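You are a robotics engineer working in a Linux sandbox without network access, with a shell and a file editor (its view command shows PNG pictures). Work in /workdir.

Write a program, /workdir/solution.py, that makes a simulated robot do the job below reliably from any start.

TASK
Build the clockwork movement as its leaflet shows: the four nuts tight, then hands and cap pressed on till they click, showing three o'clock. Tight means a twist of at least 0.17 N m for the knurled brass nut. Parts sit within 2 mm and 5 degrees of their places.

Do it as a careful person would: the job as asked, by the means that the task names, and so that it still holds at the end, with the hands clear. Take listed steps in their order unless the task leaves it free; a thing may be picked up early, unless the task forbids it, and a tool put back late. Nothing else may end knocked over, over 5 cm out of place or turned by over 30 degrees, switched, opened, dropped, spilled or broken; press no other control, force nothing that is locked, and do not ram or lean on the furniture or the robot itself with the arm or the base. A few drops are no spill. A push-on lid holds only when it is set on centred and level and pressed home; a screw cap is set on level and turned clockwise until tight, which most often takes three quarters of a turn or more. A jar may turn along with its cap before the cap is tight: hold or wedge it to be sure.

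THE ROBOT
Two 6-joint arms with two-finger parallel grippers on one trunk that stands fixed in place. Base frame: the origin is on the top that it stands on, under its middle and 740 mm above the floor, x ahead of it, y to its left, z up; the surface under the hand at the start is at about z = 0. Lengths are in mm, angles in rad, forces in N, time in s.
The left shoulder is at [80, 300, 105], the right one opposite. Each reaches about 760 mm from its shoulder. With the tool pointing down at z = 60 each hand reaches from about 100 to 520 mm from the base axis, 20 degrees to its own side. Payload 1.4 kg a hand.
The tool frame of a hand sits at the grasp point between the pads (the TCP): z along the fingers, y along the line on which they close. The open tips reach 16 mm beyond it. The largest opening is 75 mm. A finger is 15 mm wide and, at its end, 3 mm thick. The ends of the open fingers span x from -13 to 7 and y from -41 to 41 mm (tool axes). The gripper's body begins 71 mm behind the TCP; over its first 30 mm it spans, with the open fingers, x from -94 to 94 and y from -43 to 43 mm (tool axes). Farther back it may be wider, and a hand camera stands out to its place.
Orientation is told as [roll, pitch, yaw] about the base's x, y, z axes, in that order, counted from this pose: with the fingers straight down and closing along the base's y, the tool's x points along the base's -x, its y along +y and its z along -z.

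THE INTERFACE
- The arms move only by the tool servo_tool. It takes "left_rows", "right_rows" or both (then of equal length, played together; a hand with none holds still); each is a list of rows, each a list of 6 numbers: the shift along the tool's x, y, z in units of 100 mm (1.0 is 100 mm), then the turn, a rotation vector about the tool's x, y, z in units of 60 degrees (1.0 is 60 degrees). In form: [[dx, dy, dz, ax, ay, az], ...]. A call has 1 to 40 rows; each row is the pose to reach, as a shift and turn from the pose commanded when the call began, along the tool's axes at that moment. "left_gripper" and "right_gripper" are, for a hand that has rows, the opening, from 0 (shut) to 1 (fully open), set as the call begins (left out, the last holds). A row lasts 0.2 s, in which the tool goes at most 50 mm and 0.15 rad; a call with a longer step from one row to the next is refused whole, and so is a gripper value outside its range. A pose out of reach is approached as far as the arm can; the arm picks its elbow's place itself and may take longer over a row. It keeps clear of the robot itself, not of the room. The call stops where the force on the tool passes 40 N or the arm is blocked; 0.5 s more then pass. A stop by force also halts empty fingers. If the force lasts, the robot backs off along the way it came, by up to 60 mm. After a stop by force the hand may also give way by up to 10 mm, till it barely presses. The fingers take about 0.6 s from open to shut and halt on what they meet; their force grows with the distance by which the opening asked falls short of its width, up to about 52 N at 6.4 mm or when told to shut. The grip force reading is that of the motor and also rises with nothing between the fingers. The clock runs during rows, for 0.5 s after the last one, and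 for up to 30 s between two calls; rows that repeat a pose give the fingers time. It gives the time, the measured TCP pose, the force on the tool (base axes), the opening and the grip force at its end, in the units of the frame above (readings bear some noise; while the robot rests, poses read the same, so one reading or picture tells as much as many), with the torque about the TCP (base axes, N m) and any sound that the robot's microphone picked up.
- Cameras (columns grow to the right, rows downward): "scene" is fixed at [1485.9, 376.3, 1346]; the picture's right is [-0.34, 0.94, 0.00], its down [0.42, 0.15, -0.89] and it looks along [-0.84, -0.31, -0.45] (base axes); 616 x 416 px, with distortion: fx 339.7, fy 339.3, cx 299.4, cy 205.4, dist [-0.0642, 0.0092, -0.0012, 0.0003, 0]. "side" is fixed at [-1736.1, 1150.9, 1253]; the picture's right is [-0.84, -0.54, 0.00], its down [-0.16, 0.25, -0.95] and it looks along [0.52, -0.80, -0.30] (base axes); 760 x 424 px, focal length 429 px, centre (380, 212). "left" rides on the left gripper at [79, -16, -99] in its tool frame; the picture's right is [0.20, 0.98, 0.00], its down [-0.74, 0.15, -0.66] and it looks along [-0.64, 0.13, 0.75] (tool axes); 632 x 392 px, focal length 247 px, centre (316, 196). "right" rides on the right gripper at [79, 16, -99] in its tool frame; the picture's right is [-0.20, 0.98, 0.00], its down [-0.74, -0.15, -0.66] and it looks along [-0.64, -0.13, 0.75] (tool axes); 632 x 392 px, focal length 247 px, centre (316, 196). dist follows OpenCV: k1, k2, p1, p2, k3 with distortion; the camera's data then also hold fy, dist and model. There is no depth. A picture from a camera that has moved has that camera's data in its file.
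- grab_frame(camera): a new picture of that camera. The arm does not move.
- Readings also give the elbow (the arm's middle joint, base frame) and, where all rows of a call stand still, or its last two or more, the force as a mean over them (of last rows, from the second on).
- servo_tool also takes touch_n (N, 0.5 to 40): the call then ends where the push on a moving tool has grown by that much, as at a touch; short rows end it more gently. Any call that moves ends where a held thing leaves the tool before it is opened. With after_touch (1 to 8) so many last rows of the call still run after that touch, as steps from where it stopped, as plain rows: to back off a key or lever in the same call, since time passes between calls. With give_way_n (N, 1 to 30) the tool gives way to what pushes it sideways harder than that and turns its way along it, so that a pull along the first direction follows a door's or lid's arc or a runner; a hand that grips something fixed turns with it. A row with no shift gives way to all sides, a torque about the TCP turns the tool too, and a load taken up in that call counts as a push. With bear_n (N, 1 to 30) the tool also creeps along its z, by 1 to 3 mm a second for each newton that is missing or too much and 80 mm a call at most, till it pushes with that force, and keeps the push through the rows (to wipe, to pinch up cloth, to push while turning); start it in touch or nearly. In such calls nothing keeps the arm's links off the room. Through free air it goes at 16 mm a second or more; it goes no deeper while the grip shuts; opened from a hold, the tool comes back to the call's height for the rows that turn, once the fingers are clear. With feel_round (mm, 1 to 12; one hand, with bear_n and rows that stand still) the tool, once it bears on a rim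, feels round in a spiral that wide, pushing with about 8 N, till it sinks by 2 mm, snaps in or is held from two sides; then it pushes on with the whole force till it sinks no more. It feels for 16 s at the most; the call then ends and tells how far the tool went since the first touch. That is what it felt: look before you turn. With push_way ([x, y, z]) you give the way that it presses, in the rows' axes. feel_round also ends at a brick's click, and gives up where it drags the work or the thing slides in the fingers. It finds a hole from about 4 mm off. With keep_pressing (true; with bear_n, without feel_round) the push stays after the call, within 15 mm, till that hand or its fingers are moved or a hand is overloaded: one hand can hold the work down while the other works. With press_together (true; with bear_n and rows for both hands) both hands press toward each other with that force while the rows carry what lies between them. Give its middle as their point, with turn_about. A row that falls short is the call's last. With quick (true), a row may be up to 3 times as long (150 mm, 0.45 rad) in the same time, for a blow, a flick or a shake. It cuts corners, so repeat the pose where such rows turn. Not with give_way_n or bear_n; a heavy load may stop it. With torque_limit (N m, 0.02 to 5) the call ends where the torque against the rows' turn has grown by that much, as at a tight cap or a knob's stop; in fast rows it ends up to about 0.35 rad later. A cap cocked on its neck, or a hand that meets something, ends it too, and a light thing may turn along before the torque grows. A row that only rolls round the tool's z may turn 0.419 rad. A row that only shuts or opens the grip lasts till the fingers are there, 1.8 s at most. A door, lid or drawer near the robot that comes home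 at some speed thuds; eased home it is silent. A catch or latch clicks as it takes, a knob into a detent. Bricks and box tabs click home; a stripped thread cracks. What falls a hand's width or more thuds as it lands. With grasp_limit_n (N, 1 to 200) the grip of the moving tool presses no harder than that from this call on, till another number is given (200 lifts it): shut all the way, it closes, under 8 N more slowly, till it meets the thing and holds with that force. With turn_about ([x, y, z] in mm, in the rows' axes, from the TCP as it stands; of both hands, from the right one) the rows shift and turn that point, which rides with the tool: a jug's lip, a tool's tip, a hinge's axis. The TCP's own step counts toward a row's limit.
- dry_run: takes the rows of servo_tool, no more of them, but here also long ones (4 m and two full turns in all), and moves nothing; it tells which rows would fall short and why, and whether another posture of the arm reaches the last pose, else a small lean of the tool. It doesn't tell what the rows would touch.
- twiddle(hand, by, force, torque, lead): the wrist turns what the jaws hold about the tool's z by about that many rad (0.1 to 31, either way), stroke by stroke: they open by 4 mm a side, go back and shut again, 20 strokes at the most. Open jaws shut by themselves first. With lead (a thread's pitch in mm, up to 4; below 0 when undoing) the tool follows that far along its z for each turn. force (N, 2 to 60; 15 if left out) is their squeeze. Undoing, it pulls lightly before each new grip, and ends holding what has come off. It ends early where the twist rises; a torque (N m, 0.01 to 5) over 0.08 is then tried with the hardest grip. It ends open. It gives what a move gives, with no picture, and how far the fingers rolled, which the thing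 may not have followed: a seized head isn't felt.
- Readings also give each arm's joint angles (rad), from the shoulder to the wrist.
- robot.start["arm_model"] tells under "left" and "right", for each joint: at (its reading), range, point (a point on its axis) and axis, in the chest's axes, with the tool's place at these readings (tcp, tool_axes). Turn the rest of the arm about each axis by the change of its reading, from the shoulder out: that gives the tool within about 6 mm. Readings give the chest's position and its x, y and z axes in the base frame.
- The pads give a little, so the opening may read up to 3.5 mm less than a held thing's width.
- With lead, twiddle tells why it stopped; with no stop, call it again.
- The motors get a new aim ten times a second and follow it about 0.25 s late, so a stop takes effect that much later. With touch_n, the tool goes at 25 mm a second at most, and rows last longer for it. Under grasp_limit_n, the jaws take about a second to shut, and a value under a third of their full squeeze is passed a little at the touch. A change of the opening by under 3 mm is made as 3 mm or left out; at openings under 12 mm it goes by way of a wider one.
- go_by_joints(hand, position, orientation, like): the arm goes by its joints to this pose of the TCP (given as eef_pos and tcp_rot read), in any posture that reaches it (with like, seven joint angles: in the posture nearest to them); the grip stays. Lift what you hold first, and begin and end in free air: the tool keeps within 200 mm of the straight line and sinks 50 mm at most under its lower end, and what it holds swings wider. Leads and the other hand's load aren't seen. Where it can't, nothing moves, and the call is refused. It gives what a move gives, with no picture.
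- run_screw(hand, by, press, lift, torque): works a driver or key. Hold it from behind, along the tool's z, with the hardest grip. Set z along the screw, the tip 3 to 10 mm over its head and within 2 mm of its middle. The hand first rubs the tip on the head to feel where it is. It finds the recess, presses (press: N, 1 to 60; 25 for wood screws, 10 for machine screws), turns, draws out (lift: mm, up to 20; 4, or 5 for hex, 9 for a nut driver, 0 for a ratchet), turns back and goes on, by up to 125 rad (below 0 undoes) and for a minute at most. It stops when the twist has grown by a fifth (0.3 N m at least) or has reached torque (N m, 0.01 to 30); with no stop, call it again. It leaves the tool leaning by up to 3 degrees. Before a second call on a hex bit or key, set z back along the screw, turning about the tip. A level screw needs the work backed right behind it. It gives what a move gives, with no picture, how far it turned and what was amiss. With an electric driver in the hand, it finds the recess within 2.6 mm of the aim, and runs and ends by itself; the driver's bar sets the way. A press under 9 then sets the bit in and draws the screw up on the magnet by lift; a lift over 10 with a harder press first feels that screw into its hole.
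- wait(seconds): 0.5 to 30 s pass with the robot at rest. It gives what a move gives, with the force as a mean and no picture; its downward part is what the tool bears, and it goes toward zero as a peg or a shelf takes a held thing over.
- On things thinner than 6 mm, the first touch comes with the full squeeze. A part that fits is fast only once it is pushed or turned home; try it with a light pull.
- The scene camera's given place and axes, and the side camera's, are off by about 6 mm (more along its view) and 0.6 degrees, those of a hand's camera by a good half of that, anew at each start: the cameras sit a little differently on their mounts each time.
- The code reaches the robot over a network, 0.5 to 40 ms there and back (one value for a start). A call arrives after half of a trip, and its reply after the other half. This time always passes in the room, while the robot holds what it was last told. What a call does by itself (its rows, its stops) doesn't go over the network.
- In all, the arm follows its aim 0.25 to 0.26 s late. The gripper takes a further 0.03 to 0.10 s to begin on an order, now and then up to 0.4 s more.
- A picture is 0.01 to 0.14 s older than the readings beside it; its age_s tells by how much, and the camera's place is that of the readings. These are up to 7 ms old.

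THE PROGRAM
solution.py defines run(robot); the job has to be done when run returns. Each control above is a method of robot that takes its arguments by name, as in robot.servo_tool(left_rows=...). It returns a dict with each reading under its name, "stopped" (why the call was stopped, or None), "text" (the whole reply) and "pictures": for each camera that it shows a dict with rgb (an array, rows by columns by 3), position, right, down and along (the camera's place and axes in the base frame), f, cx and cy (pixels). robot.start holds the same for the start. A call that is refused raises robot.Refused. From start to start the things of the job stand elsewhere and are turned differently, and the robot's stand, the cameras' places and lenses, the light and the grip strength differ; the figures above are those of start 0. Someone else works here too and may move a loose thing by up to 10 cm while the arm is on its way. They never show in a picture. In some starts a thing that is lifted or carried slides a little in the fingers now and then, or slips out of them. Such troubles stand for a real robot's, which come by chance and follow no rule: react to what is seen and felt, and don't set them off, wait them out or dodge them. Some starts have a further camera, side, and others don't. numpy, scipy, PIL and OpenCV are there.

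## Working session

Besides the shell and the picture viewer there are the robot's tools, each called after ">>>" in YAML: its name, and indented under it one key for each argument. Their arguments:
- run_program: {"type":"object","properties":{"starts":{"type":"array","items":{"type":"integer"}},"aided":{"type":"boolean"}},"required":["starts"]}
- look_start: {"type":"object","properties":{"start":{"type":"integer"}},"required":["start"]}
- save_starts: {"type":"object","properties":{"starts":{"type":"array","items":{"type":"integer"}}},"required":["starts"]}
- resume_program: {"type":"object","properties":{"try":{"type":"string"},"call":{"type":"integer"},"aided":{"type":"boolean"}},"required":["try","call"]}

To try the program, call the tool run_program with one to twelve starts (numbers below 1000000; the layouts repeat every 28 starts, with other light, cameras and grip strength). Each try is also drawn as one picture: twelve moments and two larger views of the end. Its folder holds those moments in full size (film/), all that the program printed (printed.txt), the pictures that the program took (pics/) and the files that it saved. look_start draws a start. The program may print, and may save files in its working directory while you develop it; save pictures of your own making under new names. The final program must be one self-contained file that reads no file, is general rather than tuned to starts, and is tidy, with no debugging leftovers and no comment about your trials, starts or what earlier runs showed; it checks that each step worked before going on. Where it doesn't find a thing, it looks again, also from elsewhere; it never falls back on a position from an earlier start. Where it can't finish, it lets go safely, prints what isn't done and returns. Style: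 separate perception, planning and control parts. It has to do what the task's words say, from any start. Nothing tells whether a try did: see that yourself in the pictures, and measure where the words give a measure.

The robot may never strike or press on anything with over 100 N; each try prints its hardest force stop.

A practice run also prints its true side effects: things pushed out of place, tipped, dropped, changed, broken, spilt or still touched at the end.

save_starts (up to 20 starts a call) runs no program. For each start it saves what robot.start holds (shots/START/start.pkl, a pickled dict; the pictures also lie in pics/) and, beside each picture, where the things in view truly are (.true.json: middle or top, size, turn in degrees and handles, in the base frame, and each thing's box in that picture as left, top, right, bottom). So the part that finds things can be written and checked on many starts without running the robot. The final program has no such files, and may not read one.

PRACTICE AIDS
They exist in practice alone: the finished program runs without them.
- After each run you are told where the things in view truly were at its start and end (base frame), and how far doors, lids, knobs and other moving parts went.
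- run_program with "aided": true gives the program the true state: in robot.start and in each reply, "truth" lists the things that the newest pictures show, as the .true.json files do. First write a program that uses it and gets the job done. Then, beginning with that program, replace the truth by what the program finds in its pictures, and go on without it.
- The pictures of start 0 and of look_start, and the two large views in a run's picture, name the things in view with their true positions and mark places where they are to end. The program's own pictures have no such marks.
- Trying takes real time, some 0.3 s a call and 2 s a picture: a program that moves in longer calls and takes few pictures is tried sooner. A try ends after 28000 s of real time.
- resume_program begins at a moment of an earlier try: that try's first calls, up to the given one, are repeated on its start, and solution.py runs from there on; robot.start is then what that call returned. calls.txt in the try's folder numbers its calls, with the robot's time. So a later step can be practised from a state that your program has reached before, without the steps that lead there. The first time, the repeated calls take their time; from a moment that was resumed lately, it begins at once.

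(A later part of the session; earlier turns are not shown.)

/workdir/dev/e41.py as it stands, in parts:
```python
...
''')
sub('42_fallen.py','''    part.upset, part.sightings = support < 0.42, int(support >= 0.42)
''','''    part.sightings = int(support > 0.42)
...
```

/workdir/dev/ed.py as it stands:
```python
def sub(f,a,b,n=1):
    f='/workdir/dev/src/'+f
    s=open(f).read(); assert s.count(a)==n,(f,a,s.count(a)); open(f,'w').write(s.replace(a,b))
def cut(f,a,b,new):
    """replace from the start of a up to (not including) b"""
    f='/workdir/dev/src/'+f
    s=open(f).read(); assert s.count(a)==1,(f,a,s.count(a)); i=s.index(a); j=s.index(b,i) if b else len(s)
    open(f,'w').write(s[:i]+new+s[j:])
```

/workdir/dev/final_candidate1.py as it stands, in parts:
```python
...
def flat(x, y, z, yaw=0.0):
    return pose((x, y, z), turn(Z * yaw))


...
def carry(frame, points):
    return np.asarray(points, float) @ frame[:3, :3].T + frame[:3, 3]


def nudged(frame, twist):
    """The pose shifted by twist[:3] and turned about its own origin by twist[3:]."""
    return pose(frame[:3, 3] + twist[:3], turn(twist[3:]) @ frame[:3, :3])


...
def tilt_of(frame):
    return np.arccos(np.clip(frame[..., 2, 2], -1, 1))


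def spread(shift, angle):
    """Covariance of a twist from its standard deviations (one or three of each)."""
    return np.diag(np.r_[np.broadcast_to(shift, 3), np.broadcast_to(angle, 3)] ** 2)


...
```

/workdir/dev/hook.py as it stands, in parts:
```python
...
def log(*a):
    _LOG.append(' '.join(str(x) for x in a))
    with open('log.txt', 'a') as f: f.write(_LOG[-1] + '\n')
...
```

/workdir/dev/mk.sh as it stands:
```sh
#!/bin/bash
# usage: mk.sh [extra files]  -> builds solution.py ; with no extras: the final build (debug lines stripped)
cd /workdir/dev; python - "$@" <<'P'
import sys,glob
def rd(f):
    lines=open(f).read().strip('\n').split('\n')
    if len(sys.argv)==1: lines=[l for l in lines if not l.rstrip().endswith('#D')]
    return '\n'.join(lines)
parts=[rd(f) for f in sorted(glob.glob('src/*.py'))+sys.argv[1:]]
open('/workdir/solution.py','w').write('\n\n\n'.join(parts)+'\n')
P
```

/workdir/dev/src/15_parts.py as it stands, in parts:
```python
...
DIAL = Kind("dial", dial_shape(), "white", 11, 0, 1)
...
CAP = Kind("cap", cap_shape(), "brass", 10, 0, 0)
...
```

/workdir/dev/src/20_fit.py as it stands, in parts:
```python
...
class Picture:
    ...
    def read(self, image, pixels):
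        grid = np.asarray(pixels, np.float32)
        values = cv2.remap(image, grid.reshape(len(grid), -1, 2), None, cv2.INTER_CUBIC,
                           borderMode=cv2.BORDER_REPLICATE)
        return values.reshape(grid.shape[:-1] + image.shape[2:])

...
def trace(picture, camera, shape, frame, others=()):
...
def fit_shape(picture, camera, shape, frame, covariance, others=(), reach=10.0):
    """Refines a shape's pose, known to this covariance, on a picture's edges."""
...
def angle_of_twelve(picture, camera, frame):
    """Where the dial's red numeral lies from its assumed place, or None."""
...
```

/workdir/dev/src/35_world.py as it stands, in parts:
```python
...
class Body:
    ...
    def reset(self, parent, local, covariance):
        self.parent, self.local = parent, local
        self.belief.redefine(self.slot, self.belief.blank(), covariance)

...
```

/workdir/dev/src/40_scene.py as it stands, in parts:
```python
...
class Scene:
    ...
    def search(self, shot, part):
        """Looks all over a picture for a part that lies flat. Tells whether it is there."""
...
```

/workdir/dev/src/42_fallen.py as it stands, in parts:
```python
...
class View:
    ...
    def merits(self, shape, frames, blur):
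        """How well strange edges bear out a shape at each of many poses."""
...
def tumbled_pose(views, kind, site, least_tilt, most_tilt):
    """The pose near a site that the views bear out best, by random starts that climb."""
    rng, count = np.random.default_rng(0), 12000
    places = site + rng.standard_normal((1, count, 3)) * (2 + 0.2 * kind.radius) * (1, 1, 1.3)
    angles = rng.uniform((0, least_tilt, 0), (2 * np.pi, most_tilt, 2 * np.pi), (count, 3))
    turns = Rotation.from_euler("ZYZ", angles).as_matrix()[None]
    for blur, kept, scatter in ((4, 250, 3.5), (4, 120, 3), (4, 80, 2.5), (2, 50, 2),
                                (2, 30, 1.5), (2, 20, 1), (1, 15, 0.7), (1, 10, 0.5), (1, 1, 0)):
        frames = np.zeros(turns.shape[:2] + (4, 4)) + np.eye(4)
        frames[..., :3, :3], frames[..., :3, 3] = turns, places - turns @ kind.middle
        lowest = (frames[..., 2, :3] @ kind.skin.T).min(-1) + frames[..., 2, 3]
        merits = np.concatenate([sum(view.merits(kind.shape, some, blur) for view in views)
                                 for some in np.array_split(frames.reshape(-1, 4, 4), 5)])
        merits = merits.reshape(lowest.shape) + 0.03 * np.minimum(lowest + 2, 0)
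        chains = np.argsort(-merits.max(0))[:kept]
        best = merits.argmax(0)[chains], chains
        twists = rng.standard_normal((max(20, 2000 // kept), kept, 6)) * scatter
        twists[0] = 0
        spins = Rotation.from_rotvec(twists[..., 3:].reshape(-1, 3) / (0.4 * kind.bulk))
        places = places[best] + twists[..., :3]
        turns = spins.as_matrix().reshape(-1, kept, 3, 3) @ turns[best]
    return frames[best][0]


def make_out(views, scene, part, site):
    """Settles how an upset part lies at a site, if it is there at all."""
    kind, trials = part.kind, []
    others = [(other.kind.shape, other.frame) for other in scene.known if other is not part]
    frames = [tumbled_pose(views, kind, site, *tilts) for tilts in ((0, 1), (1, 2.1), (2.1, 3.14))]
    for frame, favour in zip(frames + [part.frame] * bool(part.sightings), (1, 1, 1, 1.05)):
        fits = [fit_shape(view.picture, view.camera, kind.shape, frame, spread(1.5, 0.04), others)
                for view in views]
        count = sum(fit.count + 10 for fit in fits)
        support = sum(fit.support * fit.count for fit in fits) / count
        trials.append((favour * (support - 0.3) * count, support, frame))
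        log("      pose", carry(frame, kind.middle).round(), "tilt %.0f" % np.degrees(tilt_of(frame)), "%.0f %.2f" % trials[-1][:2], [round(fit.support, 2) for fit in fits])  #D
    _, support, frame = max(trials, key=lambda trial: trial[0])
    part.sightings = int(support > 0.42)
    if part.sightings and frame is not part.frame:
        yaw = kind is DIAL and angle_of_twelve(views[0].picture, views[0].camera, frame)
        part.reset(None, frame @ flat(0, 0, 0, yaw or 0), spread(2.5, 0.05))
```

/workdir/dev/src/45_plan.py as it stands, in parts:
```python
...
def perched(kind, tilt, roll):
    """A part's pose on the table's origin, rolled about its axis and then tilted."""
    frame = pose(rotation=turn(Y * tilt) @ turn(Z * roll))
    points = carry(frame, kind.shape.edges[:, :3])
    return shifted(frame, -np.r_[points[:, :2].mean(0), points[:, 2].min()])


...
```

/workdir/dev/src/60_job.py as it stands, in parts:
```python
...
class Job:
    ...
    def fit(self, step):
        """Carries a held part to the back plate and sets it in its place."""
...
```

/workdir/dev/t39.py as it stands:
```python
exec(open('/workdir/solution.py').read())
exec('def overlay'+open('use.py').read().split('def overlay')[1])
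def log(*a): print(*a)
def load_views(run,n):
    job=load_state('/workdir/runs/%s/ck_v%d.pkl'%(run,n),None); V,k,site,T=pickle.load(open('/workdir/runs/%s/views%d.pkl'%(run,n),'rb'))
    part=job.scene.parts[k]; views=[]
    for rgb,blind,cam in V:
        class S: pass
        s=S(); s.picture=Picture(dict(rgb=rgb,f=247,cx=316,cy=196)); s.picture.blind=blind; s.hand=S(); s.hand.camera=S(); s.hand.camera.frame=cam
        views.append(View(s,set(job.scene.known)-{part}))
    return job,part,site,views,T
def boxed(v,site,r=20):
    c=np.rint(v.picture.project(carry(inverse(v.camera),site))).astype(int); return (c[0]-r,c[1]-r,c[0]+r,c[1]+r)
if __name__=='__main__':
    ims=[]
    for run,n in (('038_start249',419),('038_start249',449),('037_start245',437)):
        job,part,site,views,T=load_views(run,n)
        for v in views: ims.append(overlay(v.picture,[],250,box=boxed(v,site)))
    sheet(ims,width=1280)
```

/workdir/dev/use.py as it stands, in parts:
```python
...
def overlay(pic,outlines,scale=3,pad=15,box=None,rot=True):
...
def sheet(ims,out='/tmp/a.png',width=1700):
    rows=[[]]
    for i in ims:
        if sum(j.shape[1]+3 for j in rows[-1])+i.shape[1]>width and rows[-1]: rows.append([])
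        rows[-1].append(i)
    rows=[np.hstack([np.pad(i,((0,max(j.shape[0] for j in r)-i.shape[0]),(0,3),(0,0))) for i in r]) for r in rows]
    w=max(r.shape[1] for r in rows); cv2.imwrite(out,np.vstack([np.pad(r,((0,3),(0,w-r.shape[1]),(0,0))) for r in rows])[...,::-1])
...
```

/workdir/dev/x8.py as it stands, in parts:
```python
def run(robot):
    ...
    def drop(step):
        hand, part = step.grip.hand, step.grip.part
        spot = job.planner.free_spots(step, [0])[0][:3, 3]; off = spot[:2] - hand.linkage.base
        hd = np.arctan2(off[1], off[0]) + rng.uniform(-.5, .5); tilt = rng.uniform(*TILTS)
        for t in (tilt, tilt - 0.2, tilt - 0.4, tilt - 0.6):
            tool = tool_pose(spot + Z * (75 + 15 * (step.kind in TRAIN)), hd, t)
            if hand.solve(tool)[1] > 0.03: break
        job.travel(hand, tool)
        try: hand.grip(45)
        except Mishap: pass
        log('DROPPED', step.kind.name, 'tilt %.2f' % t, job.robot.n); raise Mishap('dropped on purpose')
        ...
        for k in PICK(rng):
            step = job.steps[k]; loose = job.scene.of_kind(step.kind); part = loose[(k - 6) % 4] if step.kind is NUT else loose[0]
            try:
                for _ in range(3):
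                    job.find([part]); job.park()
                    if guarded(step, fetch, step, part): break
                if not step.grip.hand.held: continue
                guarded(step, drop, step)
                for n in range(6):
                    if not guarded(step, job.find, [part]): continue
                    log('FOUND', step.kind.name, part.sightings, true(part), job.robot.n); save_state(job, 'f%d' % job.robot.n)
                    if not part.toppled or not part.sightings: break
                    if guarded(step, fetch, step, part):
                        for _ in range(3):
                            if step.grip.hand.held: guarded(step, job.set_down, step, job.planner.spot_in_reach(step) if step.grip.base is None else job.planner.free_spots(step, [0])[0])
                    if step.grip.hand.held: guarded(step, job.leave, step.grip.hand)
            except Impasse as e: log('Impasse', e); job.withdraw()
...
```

View /tmp/a.png

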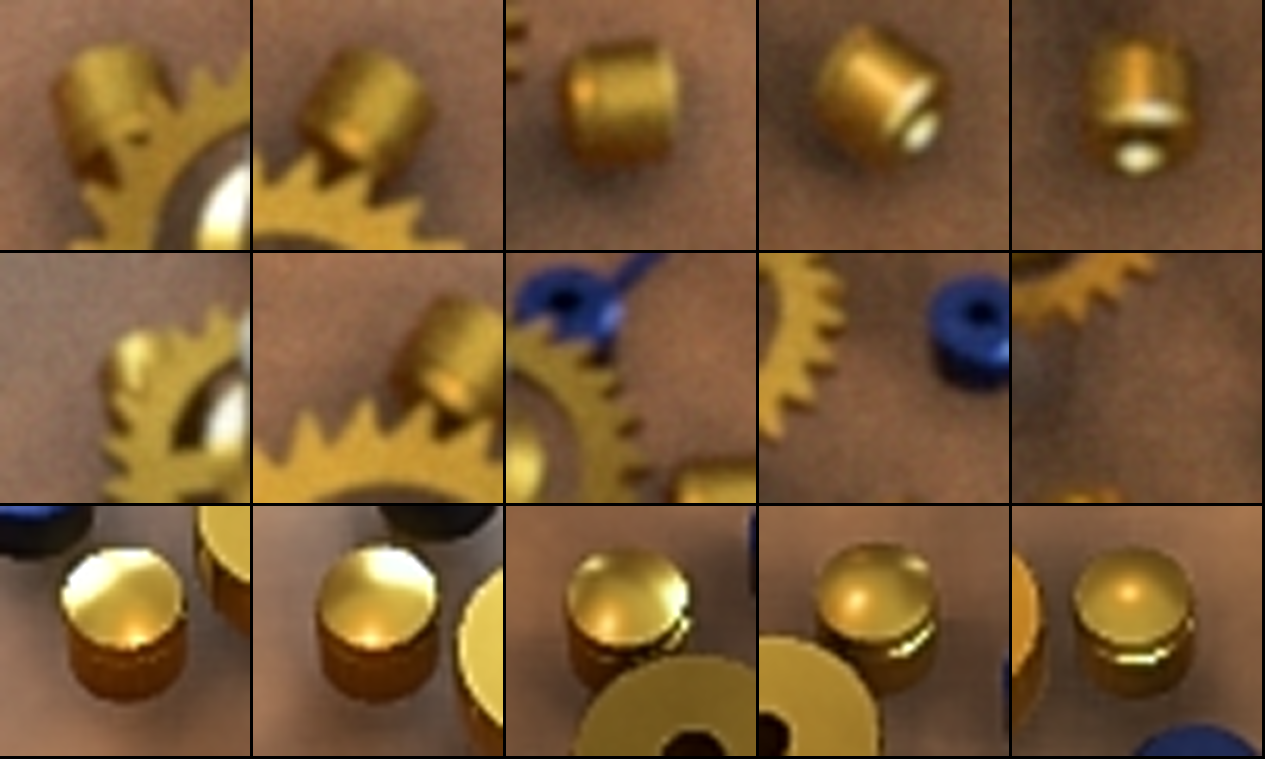

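```bash
cd /workdir/dev; python - <<'E'
from ed import *
sub('42_fallen.py','''        merits = merits.reshape(lowest.shape) + 0.03 * np.minimum(lowest + 2, 0)
''','''        merits = merits.reshape(lowest.shape) + 0.03 * np.minimum(lowest + 2, 0)
        merits -= (tilt_of(frames) < least_tilt) | (tilt_of(frames) > most_tilt)
''')
sub('42_fallen.py','((0, 1), (1, 2.1), (2.1, 3.14))]','((0, 1), (1, 2.1), (2.1, 3.2))]')
E
./mk.sh hook.py x8.py; cat > t40.py <<'E'
__name__='x'; exec(open('t39.py').read())
ims=[]
for run,n in (('038_start249',419),('038_start249',434),('038_start249',498),('038_start249',733),('037_start245',437),('037_start241',254)):
    job,part,site,views,T=load_views(run,n); t=time.time(); print(run,n,site.round(),part.sightings)
    make_out(views,job.scene,part,site); print('   %.1fs'%(time.time()-t))
    if n in (419,498):
        F=tumbled_pose(views,part.kind,site,1,2.1)
        for v in views: ims.append(overlay(v.picture,[trace(v.picture,v.camera,part.kind.shape,F)],250,box=boxed(v,site)))
sheet(ims,width=1280)
E
python t40.py
```

```text
038_start249 419 [201. -80.   4.] 5
      pose [200. -79.   6.] tilt 9 27 0.37 [0.47, 0.52, 0.43, 0.36, 0.39]
      pose [201. -77.   6.] tilt 96 37 0.40 [0.5, 0.43, 0.44, 0.44, 0.45]
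      pose [200. -79.   8.] tilt 171 29 0.36 [0.41, 0.44, 0.39, 0.38, 0.41]
      pose [201. -80.   4.] tilt 0 29 0.37 [0.49, 0.5, 0.45, 0.35, 0.38]
   7.3s
038_start249 434 [200. -80.  10.] 0
      pose [200. -79.   6.] tilt 8 25 0.37 [0.56, 0.39, 0.42, 0.35, 0.44]
      pose [200. -80.   8.] tilt 118 -0 0.30 [0.41, 0.39, 0.4, 0.24, 0.29]
      pose [200. -80.   8.] tilt 166 20 0.34 [0.47, 0.33, 0.39, 0.39, 0.36]
   7.3s
038_start249 498 [201. -78.   4.] 3
      pose [200. -79.   6.] tilt 10 26 0.37 [0.54, 0.38, 0.44, 0.41, 0.39]
      pose [201. -78.   6.] tilt 93 20 0.35 [0.43, 0.42, 0.42, 0.39, 0.38]
      pose [200. -79.   8.] tilt 166 7 0.32 [0.32, 0.41, 0.33, 0.41, 0.32]
      pose [201. -79.   4.] tilt 0 17 0.35 [0.4, 0.5, 0.43, 0.41, 0.3]
   7.1s
038_start249 733 [200. -81.   4.] 4
      pose [200. -79.   6.] tilt 5 41 0.41 [0.52, 0.52, 0.5, 0.41, 0.42]
      pose [199. -81.   7.] tilt 99 15 0.33 [0.39, 0.44, 0.33, 0.3, 0.44]
      pose [200. -79.   8.] tilt 175 41 0.39 [0.55, 0.46, 0.44, 0.38, 0.38]
      pose [200. -79.   5.] tilt 0 56 0.44 [0.57, 0.53, 0.53, 0.46, 0.47]
   7.2s
037_start245 437 [224. -74.   4.] 10
      pose [223. -74.   4.] tilt 4 154 0.72 [0.92, 0.9, 0.82, 0.68, 0.79]
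      pose [224. -75.   6.] tilt 78 54 0.43 [0.76, 0.42, 0.48, 0.41, 0.4]
      pose [224. -74.   6.] tilt 177 124 0.57 [0.74, 0.69, 0.62, 0.53, 0.58]
      pose [223. -74.   4.] tilt 0 165 0.73 [0.93, 0.91, 0.84, 0.7, 0.81]
   7.4s
037_start241 254 [260. -79.   4.] 8
      pose [260. -79.   4.] tilt 1 133 0.68 [0.82, 0.81, 0.83, 0.71, 0.79]
      pose [262. -78.   5.] tilt 97 25 0.37 [0.39, 0.36, 0.47, 0.46, 0.43]
      pose [260. -79.   6.] tilt 176 95 0.51 [0.62, 0.56, 0.56, 0.54, 0.63]
      pose [260. -79.   4.] tilt 0 139 0.67 [0.82, 0.8, 0.82, 0.7, 0.79]
   7.2s
```

View /tmp/a.png

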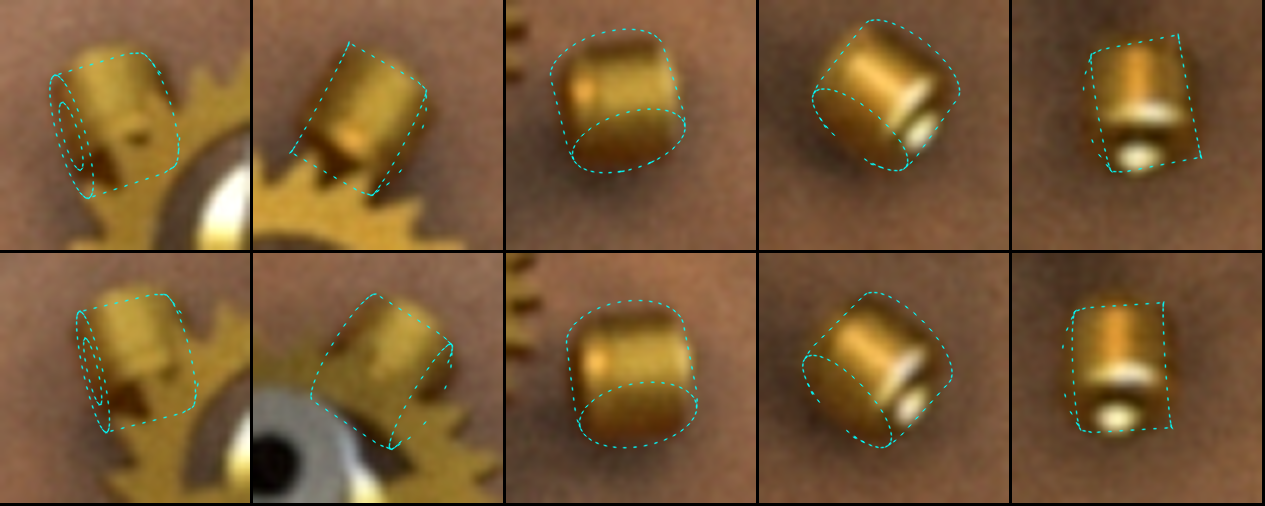

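```bash
cd /workdir/runs; python - <<'E'
import glob,re,collections
for f in sorted(glob.glob('03[78]*/log.txt')):
    cur=[];kind='';out=[]
    for l in open(f):
        if l.startswith('GRIP'): kind=l.split()[1][:5]
        m=re.match(r'\s+pose .* tilt (\d+) (-?\d+) ([\d.]+)',l)
        if m: cur.append((int(m[2]),float(m[3]),int(m[1])))
        elif cur: b=max(cur); out.append('%s %.2f'%(kind,b[1])); cur=[]
    print(f[:12],', '.join(out))
# upright cap at hover
S=[]
for f in sorted(glob.glob('03[0-5]*/log.txt')):
    L=open(f).read().split('\n')
    for i,l in enumerate(L):
        if l.startswith('cap '):
            for k in L[i:i+6]:
                m=re.search(r'look.*[ |!]cap ([\d.]+)/(\d+)',k)
                if m and 'held' not in k: S.append((float(m[1]),f[9:12])); break
print(sorted(S))
E
```

```text
037_start241 nut 0.77, nut 0.61, nut 0.81, cap 0.67, nut 0.74, nut 0.81
037_start245 nut 0.65, nut 0.62, nut 0.80, nut 0.63, nut 0.63, nut 0.80, cap 0.73, nut 0.80
038_start228 small 0.52, small 0.71, escap 0.47, escap 0.46, escap 0.48, escap 0.64, great 0.72
038_start240 ancho 0.48, ancho 0.51, ancho 0.66, great 0.66, great 0.67, small 0.61, small 0.67
038_start246 great 0.71, ancho 0.55, ancho 0.52, ancho 0.55, ancho 0.65, minut 0.52, minut 0.65, minut 0.68
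038_start249 escap 0.43, escap 0.49, great 0.54, minut 0.50, minut 0.50, hour 0.72, cap 0.38, cap 0.38, cap 0.39, cap 0.36, cap 0.36, cap 0.38, cap 0.38, cap 0.31, cap 0.39, cap 0.00, cap 0.21, cap 0.32, cap 0.40, cap 0.39, cap 0.39, cap 0.20, cap 0.44
[(0.02, '225'), (0.02, '245'), (0.03, '215'), (0.03, '222'), (0.03, '228'), (0.03, '241'), (0.04, '230'), (0.41, '247'), (0.47, '247'), (0.67, '231'), (0.72, '232'), (0.77, '247'), (0.78, '220'), (0.8, '216'), (0.8, '218'), (0.8, '223'), (0.81, '226'), (0.81, '229'), (0.81, '230'), (0.81, '248'), (0.82, '241'), (0.82, '249'), (0.83, '219'), (0.83, '246'), (0.87, '221'), (0.87, '222'), (0.87, '224'), (0.87, '243'), (0.87, '245'), (0.88, '215'), (0.88, '225'), (0.89, '228'), (0.89, '233'), (0.89, '240'), (0.9, '215')]
```

```bash
cd /workdir/dev; cat > t41.py <<'E'
__name__='x'; exec(open('t39.py').read())
ims=[]
for run,n in (('038_start249',419),('038_start249',434),('038_start249',498),('038_start249',733)):
    job,part,site,views,T=load_views(run,n); kind=part.kind
    others=[(o.kind.shape,o.frame) for o in job.scene.known if o is not part]; out=[];R=[]
    for yaw in range(0,360,30):
        best=None
        F=flat(200.3,-79,0,np.radians(yaw))@perched(kind,np.pi/2,0)
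        rng=np.random.default_rng(0); tws=np.c_[rng.normal(0,1.2,(600,3))*(1,1,.5),np.zeros((600,2)),rng.normal(0,.1,600)]
        Fs=np.array([nudged(F,t) for t in tws]); m=sum(v.merits(kind.shape,Fs,1) for v in views)/5; F=Fs[m.argmax()]
        fits=[fit_shape(v.picture,v.camera,kind.shape,F,spread(1.0,0.04),others) for v in views]
        s=sum(f.support*f.count for f in fits)/sum(f.count+10 for f in fits); out.append('%d:%.2f/%.2f'%(yaw,m.max(),s)); R.append(F)
    print(n,*out)
    if n==419:
        for k in (0,3,6,9):
            for v in views[2:]: ims.append(overlay(v.picture,[trace(v.picture,v.camera,kind.shape,R[k])],200,box=boxed(v,site)))
sheet(ims,width=1250)
E
python t41.py
```

```text
419 0:0.16/0.26 30:0.23/0.31 60:0.25/0.33 90:0.17/0.29 120:0.21/0.34 150:0.22/0.40 180:0.16/0.26 210:0.24/0.33 240:0.23/0.36 270:0.17/0.26 300:0.20/0.40 330:0.22/0.41
434 0:0.18/0.29 30:0.20/0.29 60:0.22/0.34 90:0.18/0.31 120:0.21/0.36 150:0.23/0.37 180:0.16/0.31 210:0.21/0.31 240:0.21/0.34 270:0.17/0.30 300:0.19/0.36 330:0.23/0.41
498 0:0.16/0.28 30:0.19/0.31 60:0.20/0.31 90:0.17/0.27 120:0.19/0.32 150:0.21/0.38 180:0.15/0.27 210:0.21/0.31 240:0.21/0.37 270:0.16/0.26 300:0.18/0.38 330:0.21/0.41
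733 0:0.18/0.27 30:0.23/0.32 60:0.23/0.31 90:0.17/0.26 120:0.22/0.35 150:0.24/0.37 180:0.16/0.28 210:0.22/0.36 240:0.23/0.36 270:0.17/0.24 300:0.21/0.34 330:0.24/0.37
```

View /tmp/a.png

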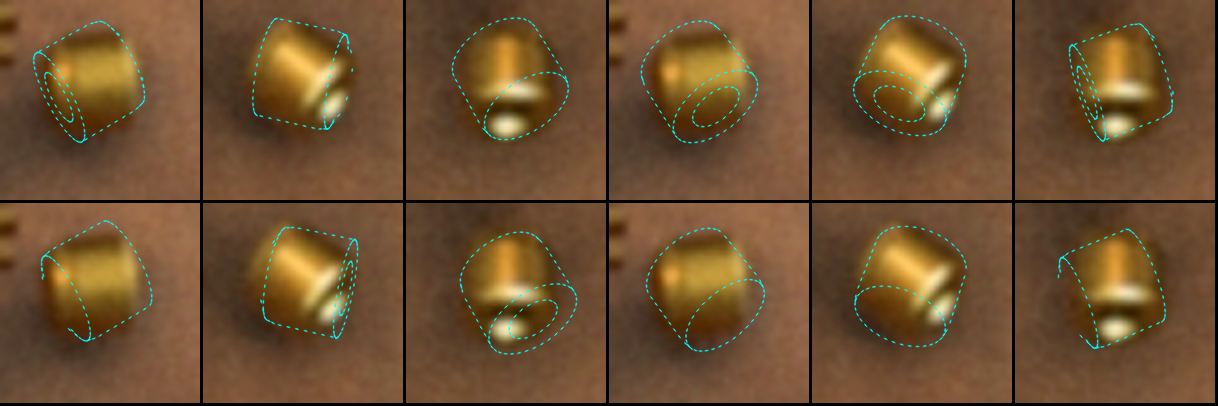

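```bash
cd /workdir/dev; python - <<'E'
from ed import *
cut('42_fallen.py','def make_out(',None,'''def make_out(views, scene, part, site):
    """Settles how an upset part lies at a site, if it is there at all.

    A cap on its side looks much like a standing one, which therefore needs more proof.
    """
    kind, trials = part.kind, []
    others = [(other.kind.shape, other.frame) for other in scene.known if other is not part]
    frames = [tumbled_pose(views, kind, site, *tilts) for tilts in ((0, 1), (1, 2.1), (2.1, 3.2))]
    for frame, favour in zip(frames + [part.frame] * bool(part.sightings), (1, 1, 1, 1.05)):
        fits = [fit_shape(view.picture, view.camera, kind.shape, frame, spread(1.5, 0.04), others)
                for view in views]
        count = sum(fit.count + 10 for fit in fits)
        support = sum(fit.support * fit.count for fit in fits) / count
        if support > (0.52 if kind is CAP and abs(frame[2, 2]) > 0.6 else 0.34):
            trials.append((favour * (support - 0.3) * count, frame))
        log("      pose", carry(frame, kind.middle).round(), "tilt %.0f" % np.degrees(tilt_of(frame)), "%.0f %.2f" % (favour * (support - 0.3) * count, support), [round(fit.support, 2) for fit in fits])  #D
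    _, frame = max(trials, key=lambda trial: trial[0], default=(0, part.frame))
    part.sightings = len(trials)
    if frame is not part.frame:
        yaw = kind is DIAL and angle_of_twelve(views[0].picture, views[0].camera, frame)
        part.reset(None, frame @ flat(0, 0, 0, yaw or 0), spread(2.5, 0.05))
''')
E
sed -i 's/^TILTS = .*/TILTS = (1.1, 1.5)/; s/^PICK = .*/PICK = lambda rng: [13, 11, 13, 12, 13]/; s/spot = job.planner.free_spots(step, \[0\])\[0\]\[:3, 3\]/spot = job.planner.free_spots(job.steps[6], [0])[0][:3, 3]/; s/for n in range(6):/for n in range(7):/' x8.py; ./mk.sh hook.py x8.py
```

```text
(no output)
```

>>> run_program:
  starts: [247,249,243]
  aided: true

```text
start 247: the program ran to its end; ended at 1005 s after 591 calls; force stops 0; side effects: none; picture: runs/039_start247/film.png
truly, at the start (base frame, mm): clock back plate middle [384.0, 70.0, 59.0], turned -89.0 degrees; great wheel middle [201.0, 271.0, 37.0], turned -91.0 degrees; minute wheel middle [299.0, 316.0, 37.0], turned -91.0 degrees; small wheel middle [297.0, 222.0, 37.0], turned -91.0 degrees; escape wheel middle [385.0, 312.0, 37.0], turned -91.0 degrees; blue steel anchor middle [382.0, 222.0, 37.0], turned -91.0 degrees; clock front plate middle [432.0, -300.0, 21.0], turned -86.0 degrees; clock dial middle [444.0, -130.0, 6.0], turned -81.0 degrees; plate rest middle [432.0, -300.0, 7.0], turned -86.0 degrees; wick pin middle [461.0, 437.0, 66.0], turned -90.0 degrees; peg board middle [286.0, 269.0, 15.0], turned -91.0 degrees; wooden wick bridge middle [310.0, 440.0, 9.0], turned -4.0 degrees; wick pin block middle [460.0, 460.0, 20.0], turned 0.0 degrees; wick pin middle [462.0, 485.0, 66.0], turned -90.0 degrees; candle mould foot middle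 [315.0, 585.0, 13.0], turned -90.0 degrees; clockwork leaflet middle [624.0, 45.0, 133.0], turned -90.0 degrees
truly, at the end (base frame, mm): clock back plate middle [384.0, 70.0, 59.0], turned -89.0 degrees; great wheel middle [201.0, 271.0, 37.0], turned -91.0 degrees; minute wheel middle [299.0, 316.0, 37.0], turned -91.0 degrees; small wheel middle [297.0, 222.0, 37.0], turned -91.0 degrees; escape wheel middle [385.0, 312.0, 37.0], turned -91.0 degrees; blue steel anchor middle [382.0, 222.0, 37.0], turned -91.0 degrees; clock front plate middle [432.0, -300.0, 21.0], turned -86.0 degrees; clock dial middle [444.0, -130.0, 6.0], turned -81.0 degrees; knurled brass nut middle [182.0, -75.0, 7.0], turned -59.0 degrees; knurled brass nut middle [257.0, -225.0, 7.0], turned -114.0 degrees; knurled brass nut middle [152.0, -166.0, 7.0], turned -68.0 degrees; knurled brass nut middle [292.0, -342.0, 7.0], turned -122.0 degrees; short hour hand middle [221.0, -80.0, 5.0], turned -162.0 degrees; long minute hand middle [305.0, -145.0, 4.0], turned -91.0 degrees; domed brass cap middle [191.0, -20.0, 6.0], turned -12.0 degrees; wooden wick bridge middle [310.0, 440.0, 9.0], turned -4.0 degrees

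start 249: the program ran to its end; ended at 2638 s after 1680 calls; force stops 1, the hardest at 40 N; side effects: none; picture: runs/039_start249/film.png
truly, at the start (base frame, mm): clock back plate middle [285.0, 101.0, 59.0], turned -94.0 degrees; great wheel middle [208.0, 325.0, 37.0], turned -87.0 degrees; minute wheel middle [302.0, 377.0, 37.0], turned -87.0 degrees; small wheel middle [307.0, 283.0, 37.0], turned -87.0 degrees; escape wheel middle [388.0, 379.0, 37.0], turned -87.0 degrees; blue steel anchor middle [392.0, 289.0, 37.0], turned -87.0 degrees; clock front plate middle [450.0, -256.0, 21.0], turned -81.0 degrees; clock dial middle [394.0, -79.0, 6.0], turned -78.0 degrees; plate rest middle [450.0, -256.0, 7.0], turned -81.0 degrees; peg board middle [292.0, 329.0, 15.0], turned -87.0 degrees; wick pin middle [411.0, 487.0, 66.0], turned -90.0 degrees; wick pin block middle [410.0, 510.0, 20.0], turned 0.0 degrees; wick pin middle [412.0, 535.0, 66.0], turned -90.0 degrees; wooden wick bridge middle [260.0, 490.0, 9.0], turned -4.0 degrees; clockwork leaflet middle [574.0, 95.0, 133.0], turned -90.0 degrees; candle mould foot middle [265.0, 635.0, 13.0], turned -90.0 degrees
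truly, at the end (base frame, mm): clock back plate middle [290.0, 105.0, 59.0], turned -95.0 degrees; great wheel middle [233.0, 331.0, 37.0], turned -90.0 degrees; minute wheel middle [332.0, 377.0, 37.0], turned -82.0 degrees; small wheel middle [330.0, 283.0, 37.0], turned -91.0 degrees; escape wheel middle [417.0, 374.0, 37.0], turned -90.0 degrees; blue steel anchor middle [415.0, 284.0, 37.0], turned -90.0 degrees; clock front plate middle [449.0, -256.0, 21.0], turned -81.0 degrees; clock dial middle [401.0, -83.0, 6.0], turned -79.0 degrees; domed brass cap middle [316.0, 378.0, 17.0], turned -148.0 degrees; wick pin middle [411.0, 487.0, 66.0], turned -90.0 degrees; peg board middle [319.0, 330.0, 15.0], turned -91.0 degrees; wooden wick bridge middle [260.0, 490.0, 9.0], turned -4.0 degrees; wick pin middle [412.0, 535.0, 66.0], turned -90.0 degrees; wick pin block middle [410.0, 510.0, 20.0], turned 0.0 degrees; candle mould foot middle [265.0, 635.0, 13.0], turned -90.0 degrees; plate rest middle [450.0, -256.0, 7.0], turned -81.0 degrees

start 243: the program ran to its end; ended at 1337 s after 842 calls; force stops 0; side effects: none; picture: runs/039_start243/film.png
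truly, at the start (base frame, mm): clock back plate middle [326.0, 59.0, 59.0], turned -94.0 degrees; great wheel middle [261.0, 266.0, 37.0], turned -91.0 degrees; minute wheel middle [359.0, 312.0, 37.0], turned -91.0 degrees; small wheel middle [358.0, 218.0, 37.0], turned -91.0 degrees; escape wheel middle [445.0, 309.0, 37.0], turned -91.0 degrees; blue steel anchor middle [443.0, 219.0, 37.0], turned -91.0 degrees; clock front plate middle [405.0, -310.0, 21.0], turned -65.0 degrees; clock dial middle [444.0, -129.0, 6.0], turned -78.0 degrees; knurled brass nut middle [140.0, -259.0, 7.0], turned -107.0 degrees; plate rest middle [405.0, -310.0, 7.0], turned -65.0 degrees; peg board middle [346.0, 265.0, 15.0], turned -91.0 degrees; wick pin middle [461.0, 437.0, 66.0], turned -90.0 degrees; wooden wick bridge middle [310.0, 440.0, 9.0], turned -4.0 degrees; wick pin block middle [460.0, 460.0, 20.0], turned 0.0 degrees; wick pin middle [462.0, 485.0, 66.0], turned -90.0 degrees; candle mould foot middle [315.0, 585.0, 13.0], turned -90.0 degrees
truly, at the end (base frame, mm): clock back plate middle [327.0, 59.0, 59.0], turned -93.0 degrees; great wheel middle [261.0, 266.0, 37.0], turned -91.0 degrees; minute wheel middle [359.0, 312.0, 37.0], turned -91.0 degrees; small wheel middle [358.0, 218.0, 37.0], turned -91.0 degrees; escape wheel middle [445.0, 309.0, 37.0], turned -91.0 degrees; blue steel anchor middle [443.0, 219.0, 37.0], turned -91.0 degrees; clock front plate middle [405.0, -310.0, 21.0], turned -65.0 degrees; clock dial middle [444.0, -129.0, 6.0], turned -78.0 degrees; knurled brass nut middle [180.0, -111.0, 7.0], turned -107.0 degrees; knurled brass nut middle [111.0, -160.0, 7.0], turned -70.0 degrees; knurled brass nut middle [140.0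, -259.0, 7.0], turned -107.0 degrees; long minute hand middle [277.0, -48.0, 2.0], turned 95.0 degrees; domed brass cap middle [290.0, -84.0, 6.0], turned 96.0 degrees; wooden wick bridge middle [310.0, 440.0, 9.0], turned -4.0 degrees; wick pin middle [461.0, 437.0, 66.0], turned -90.0 degrees; peg board middle [346.0, 265.0, 15.0], turned -91.0 degrees
```

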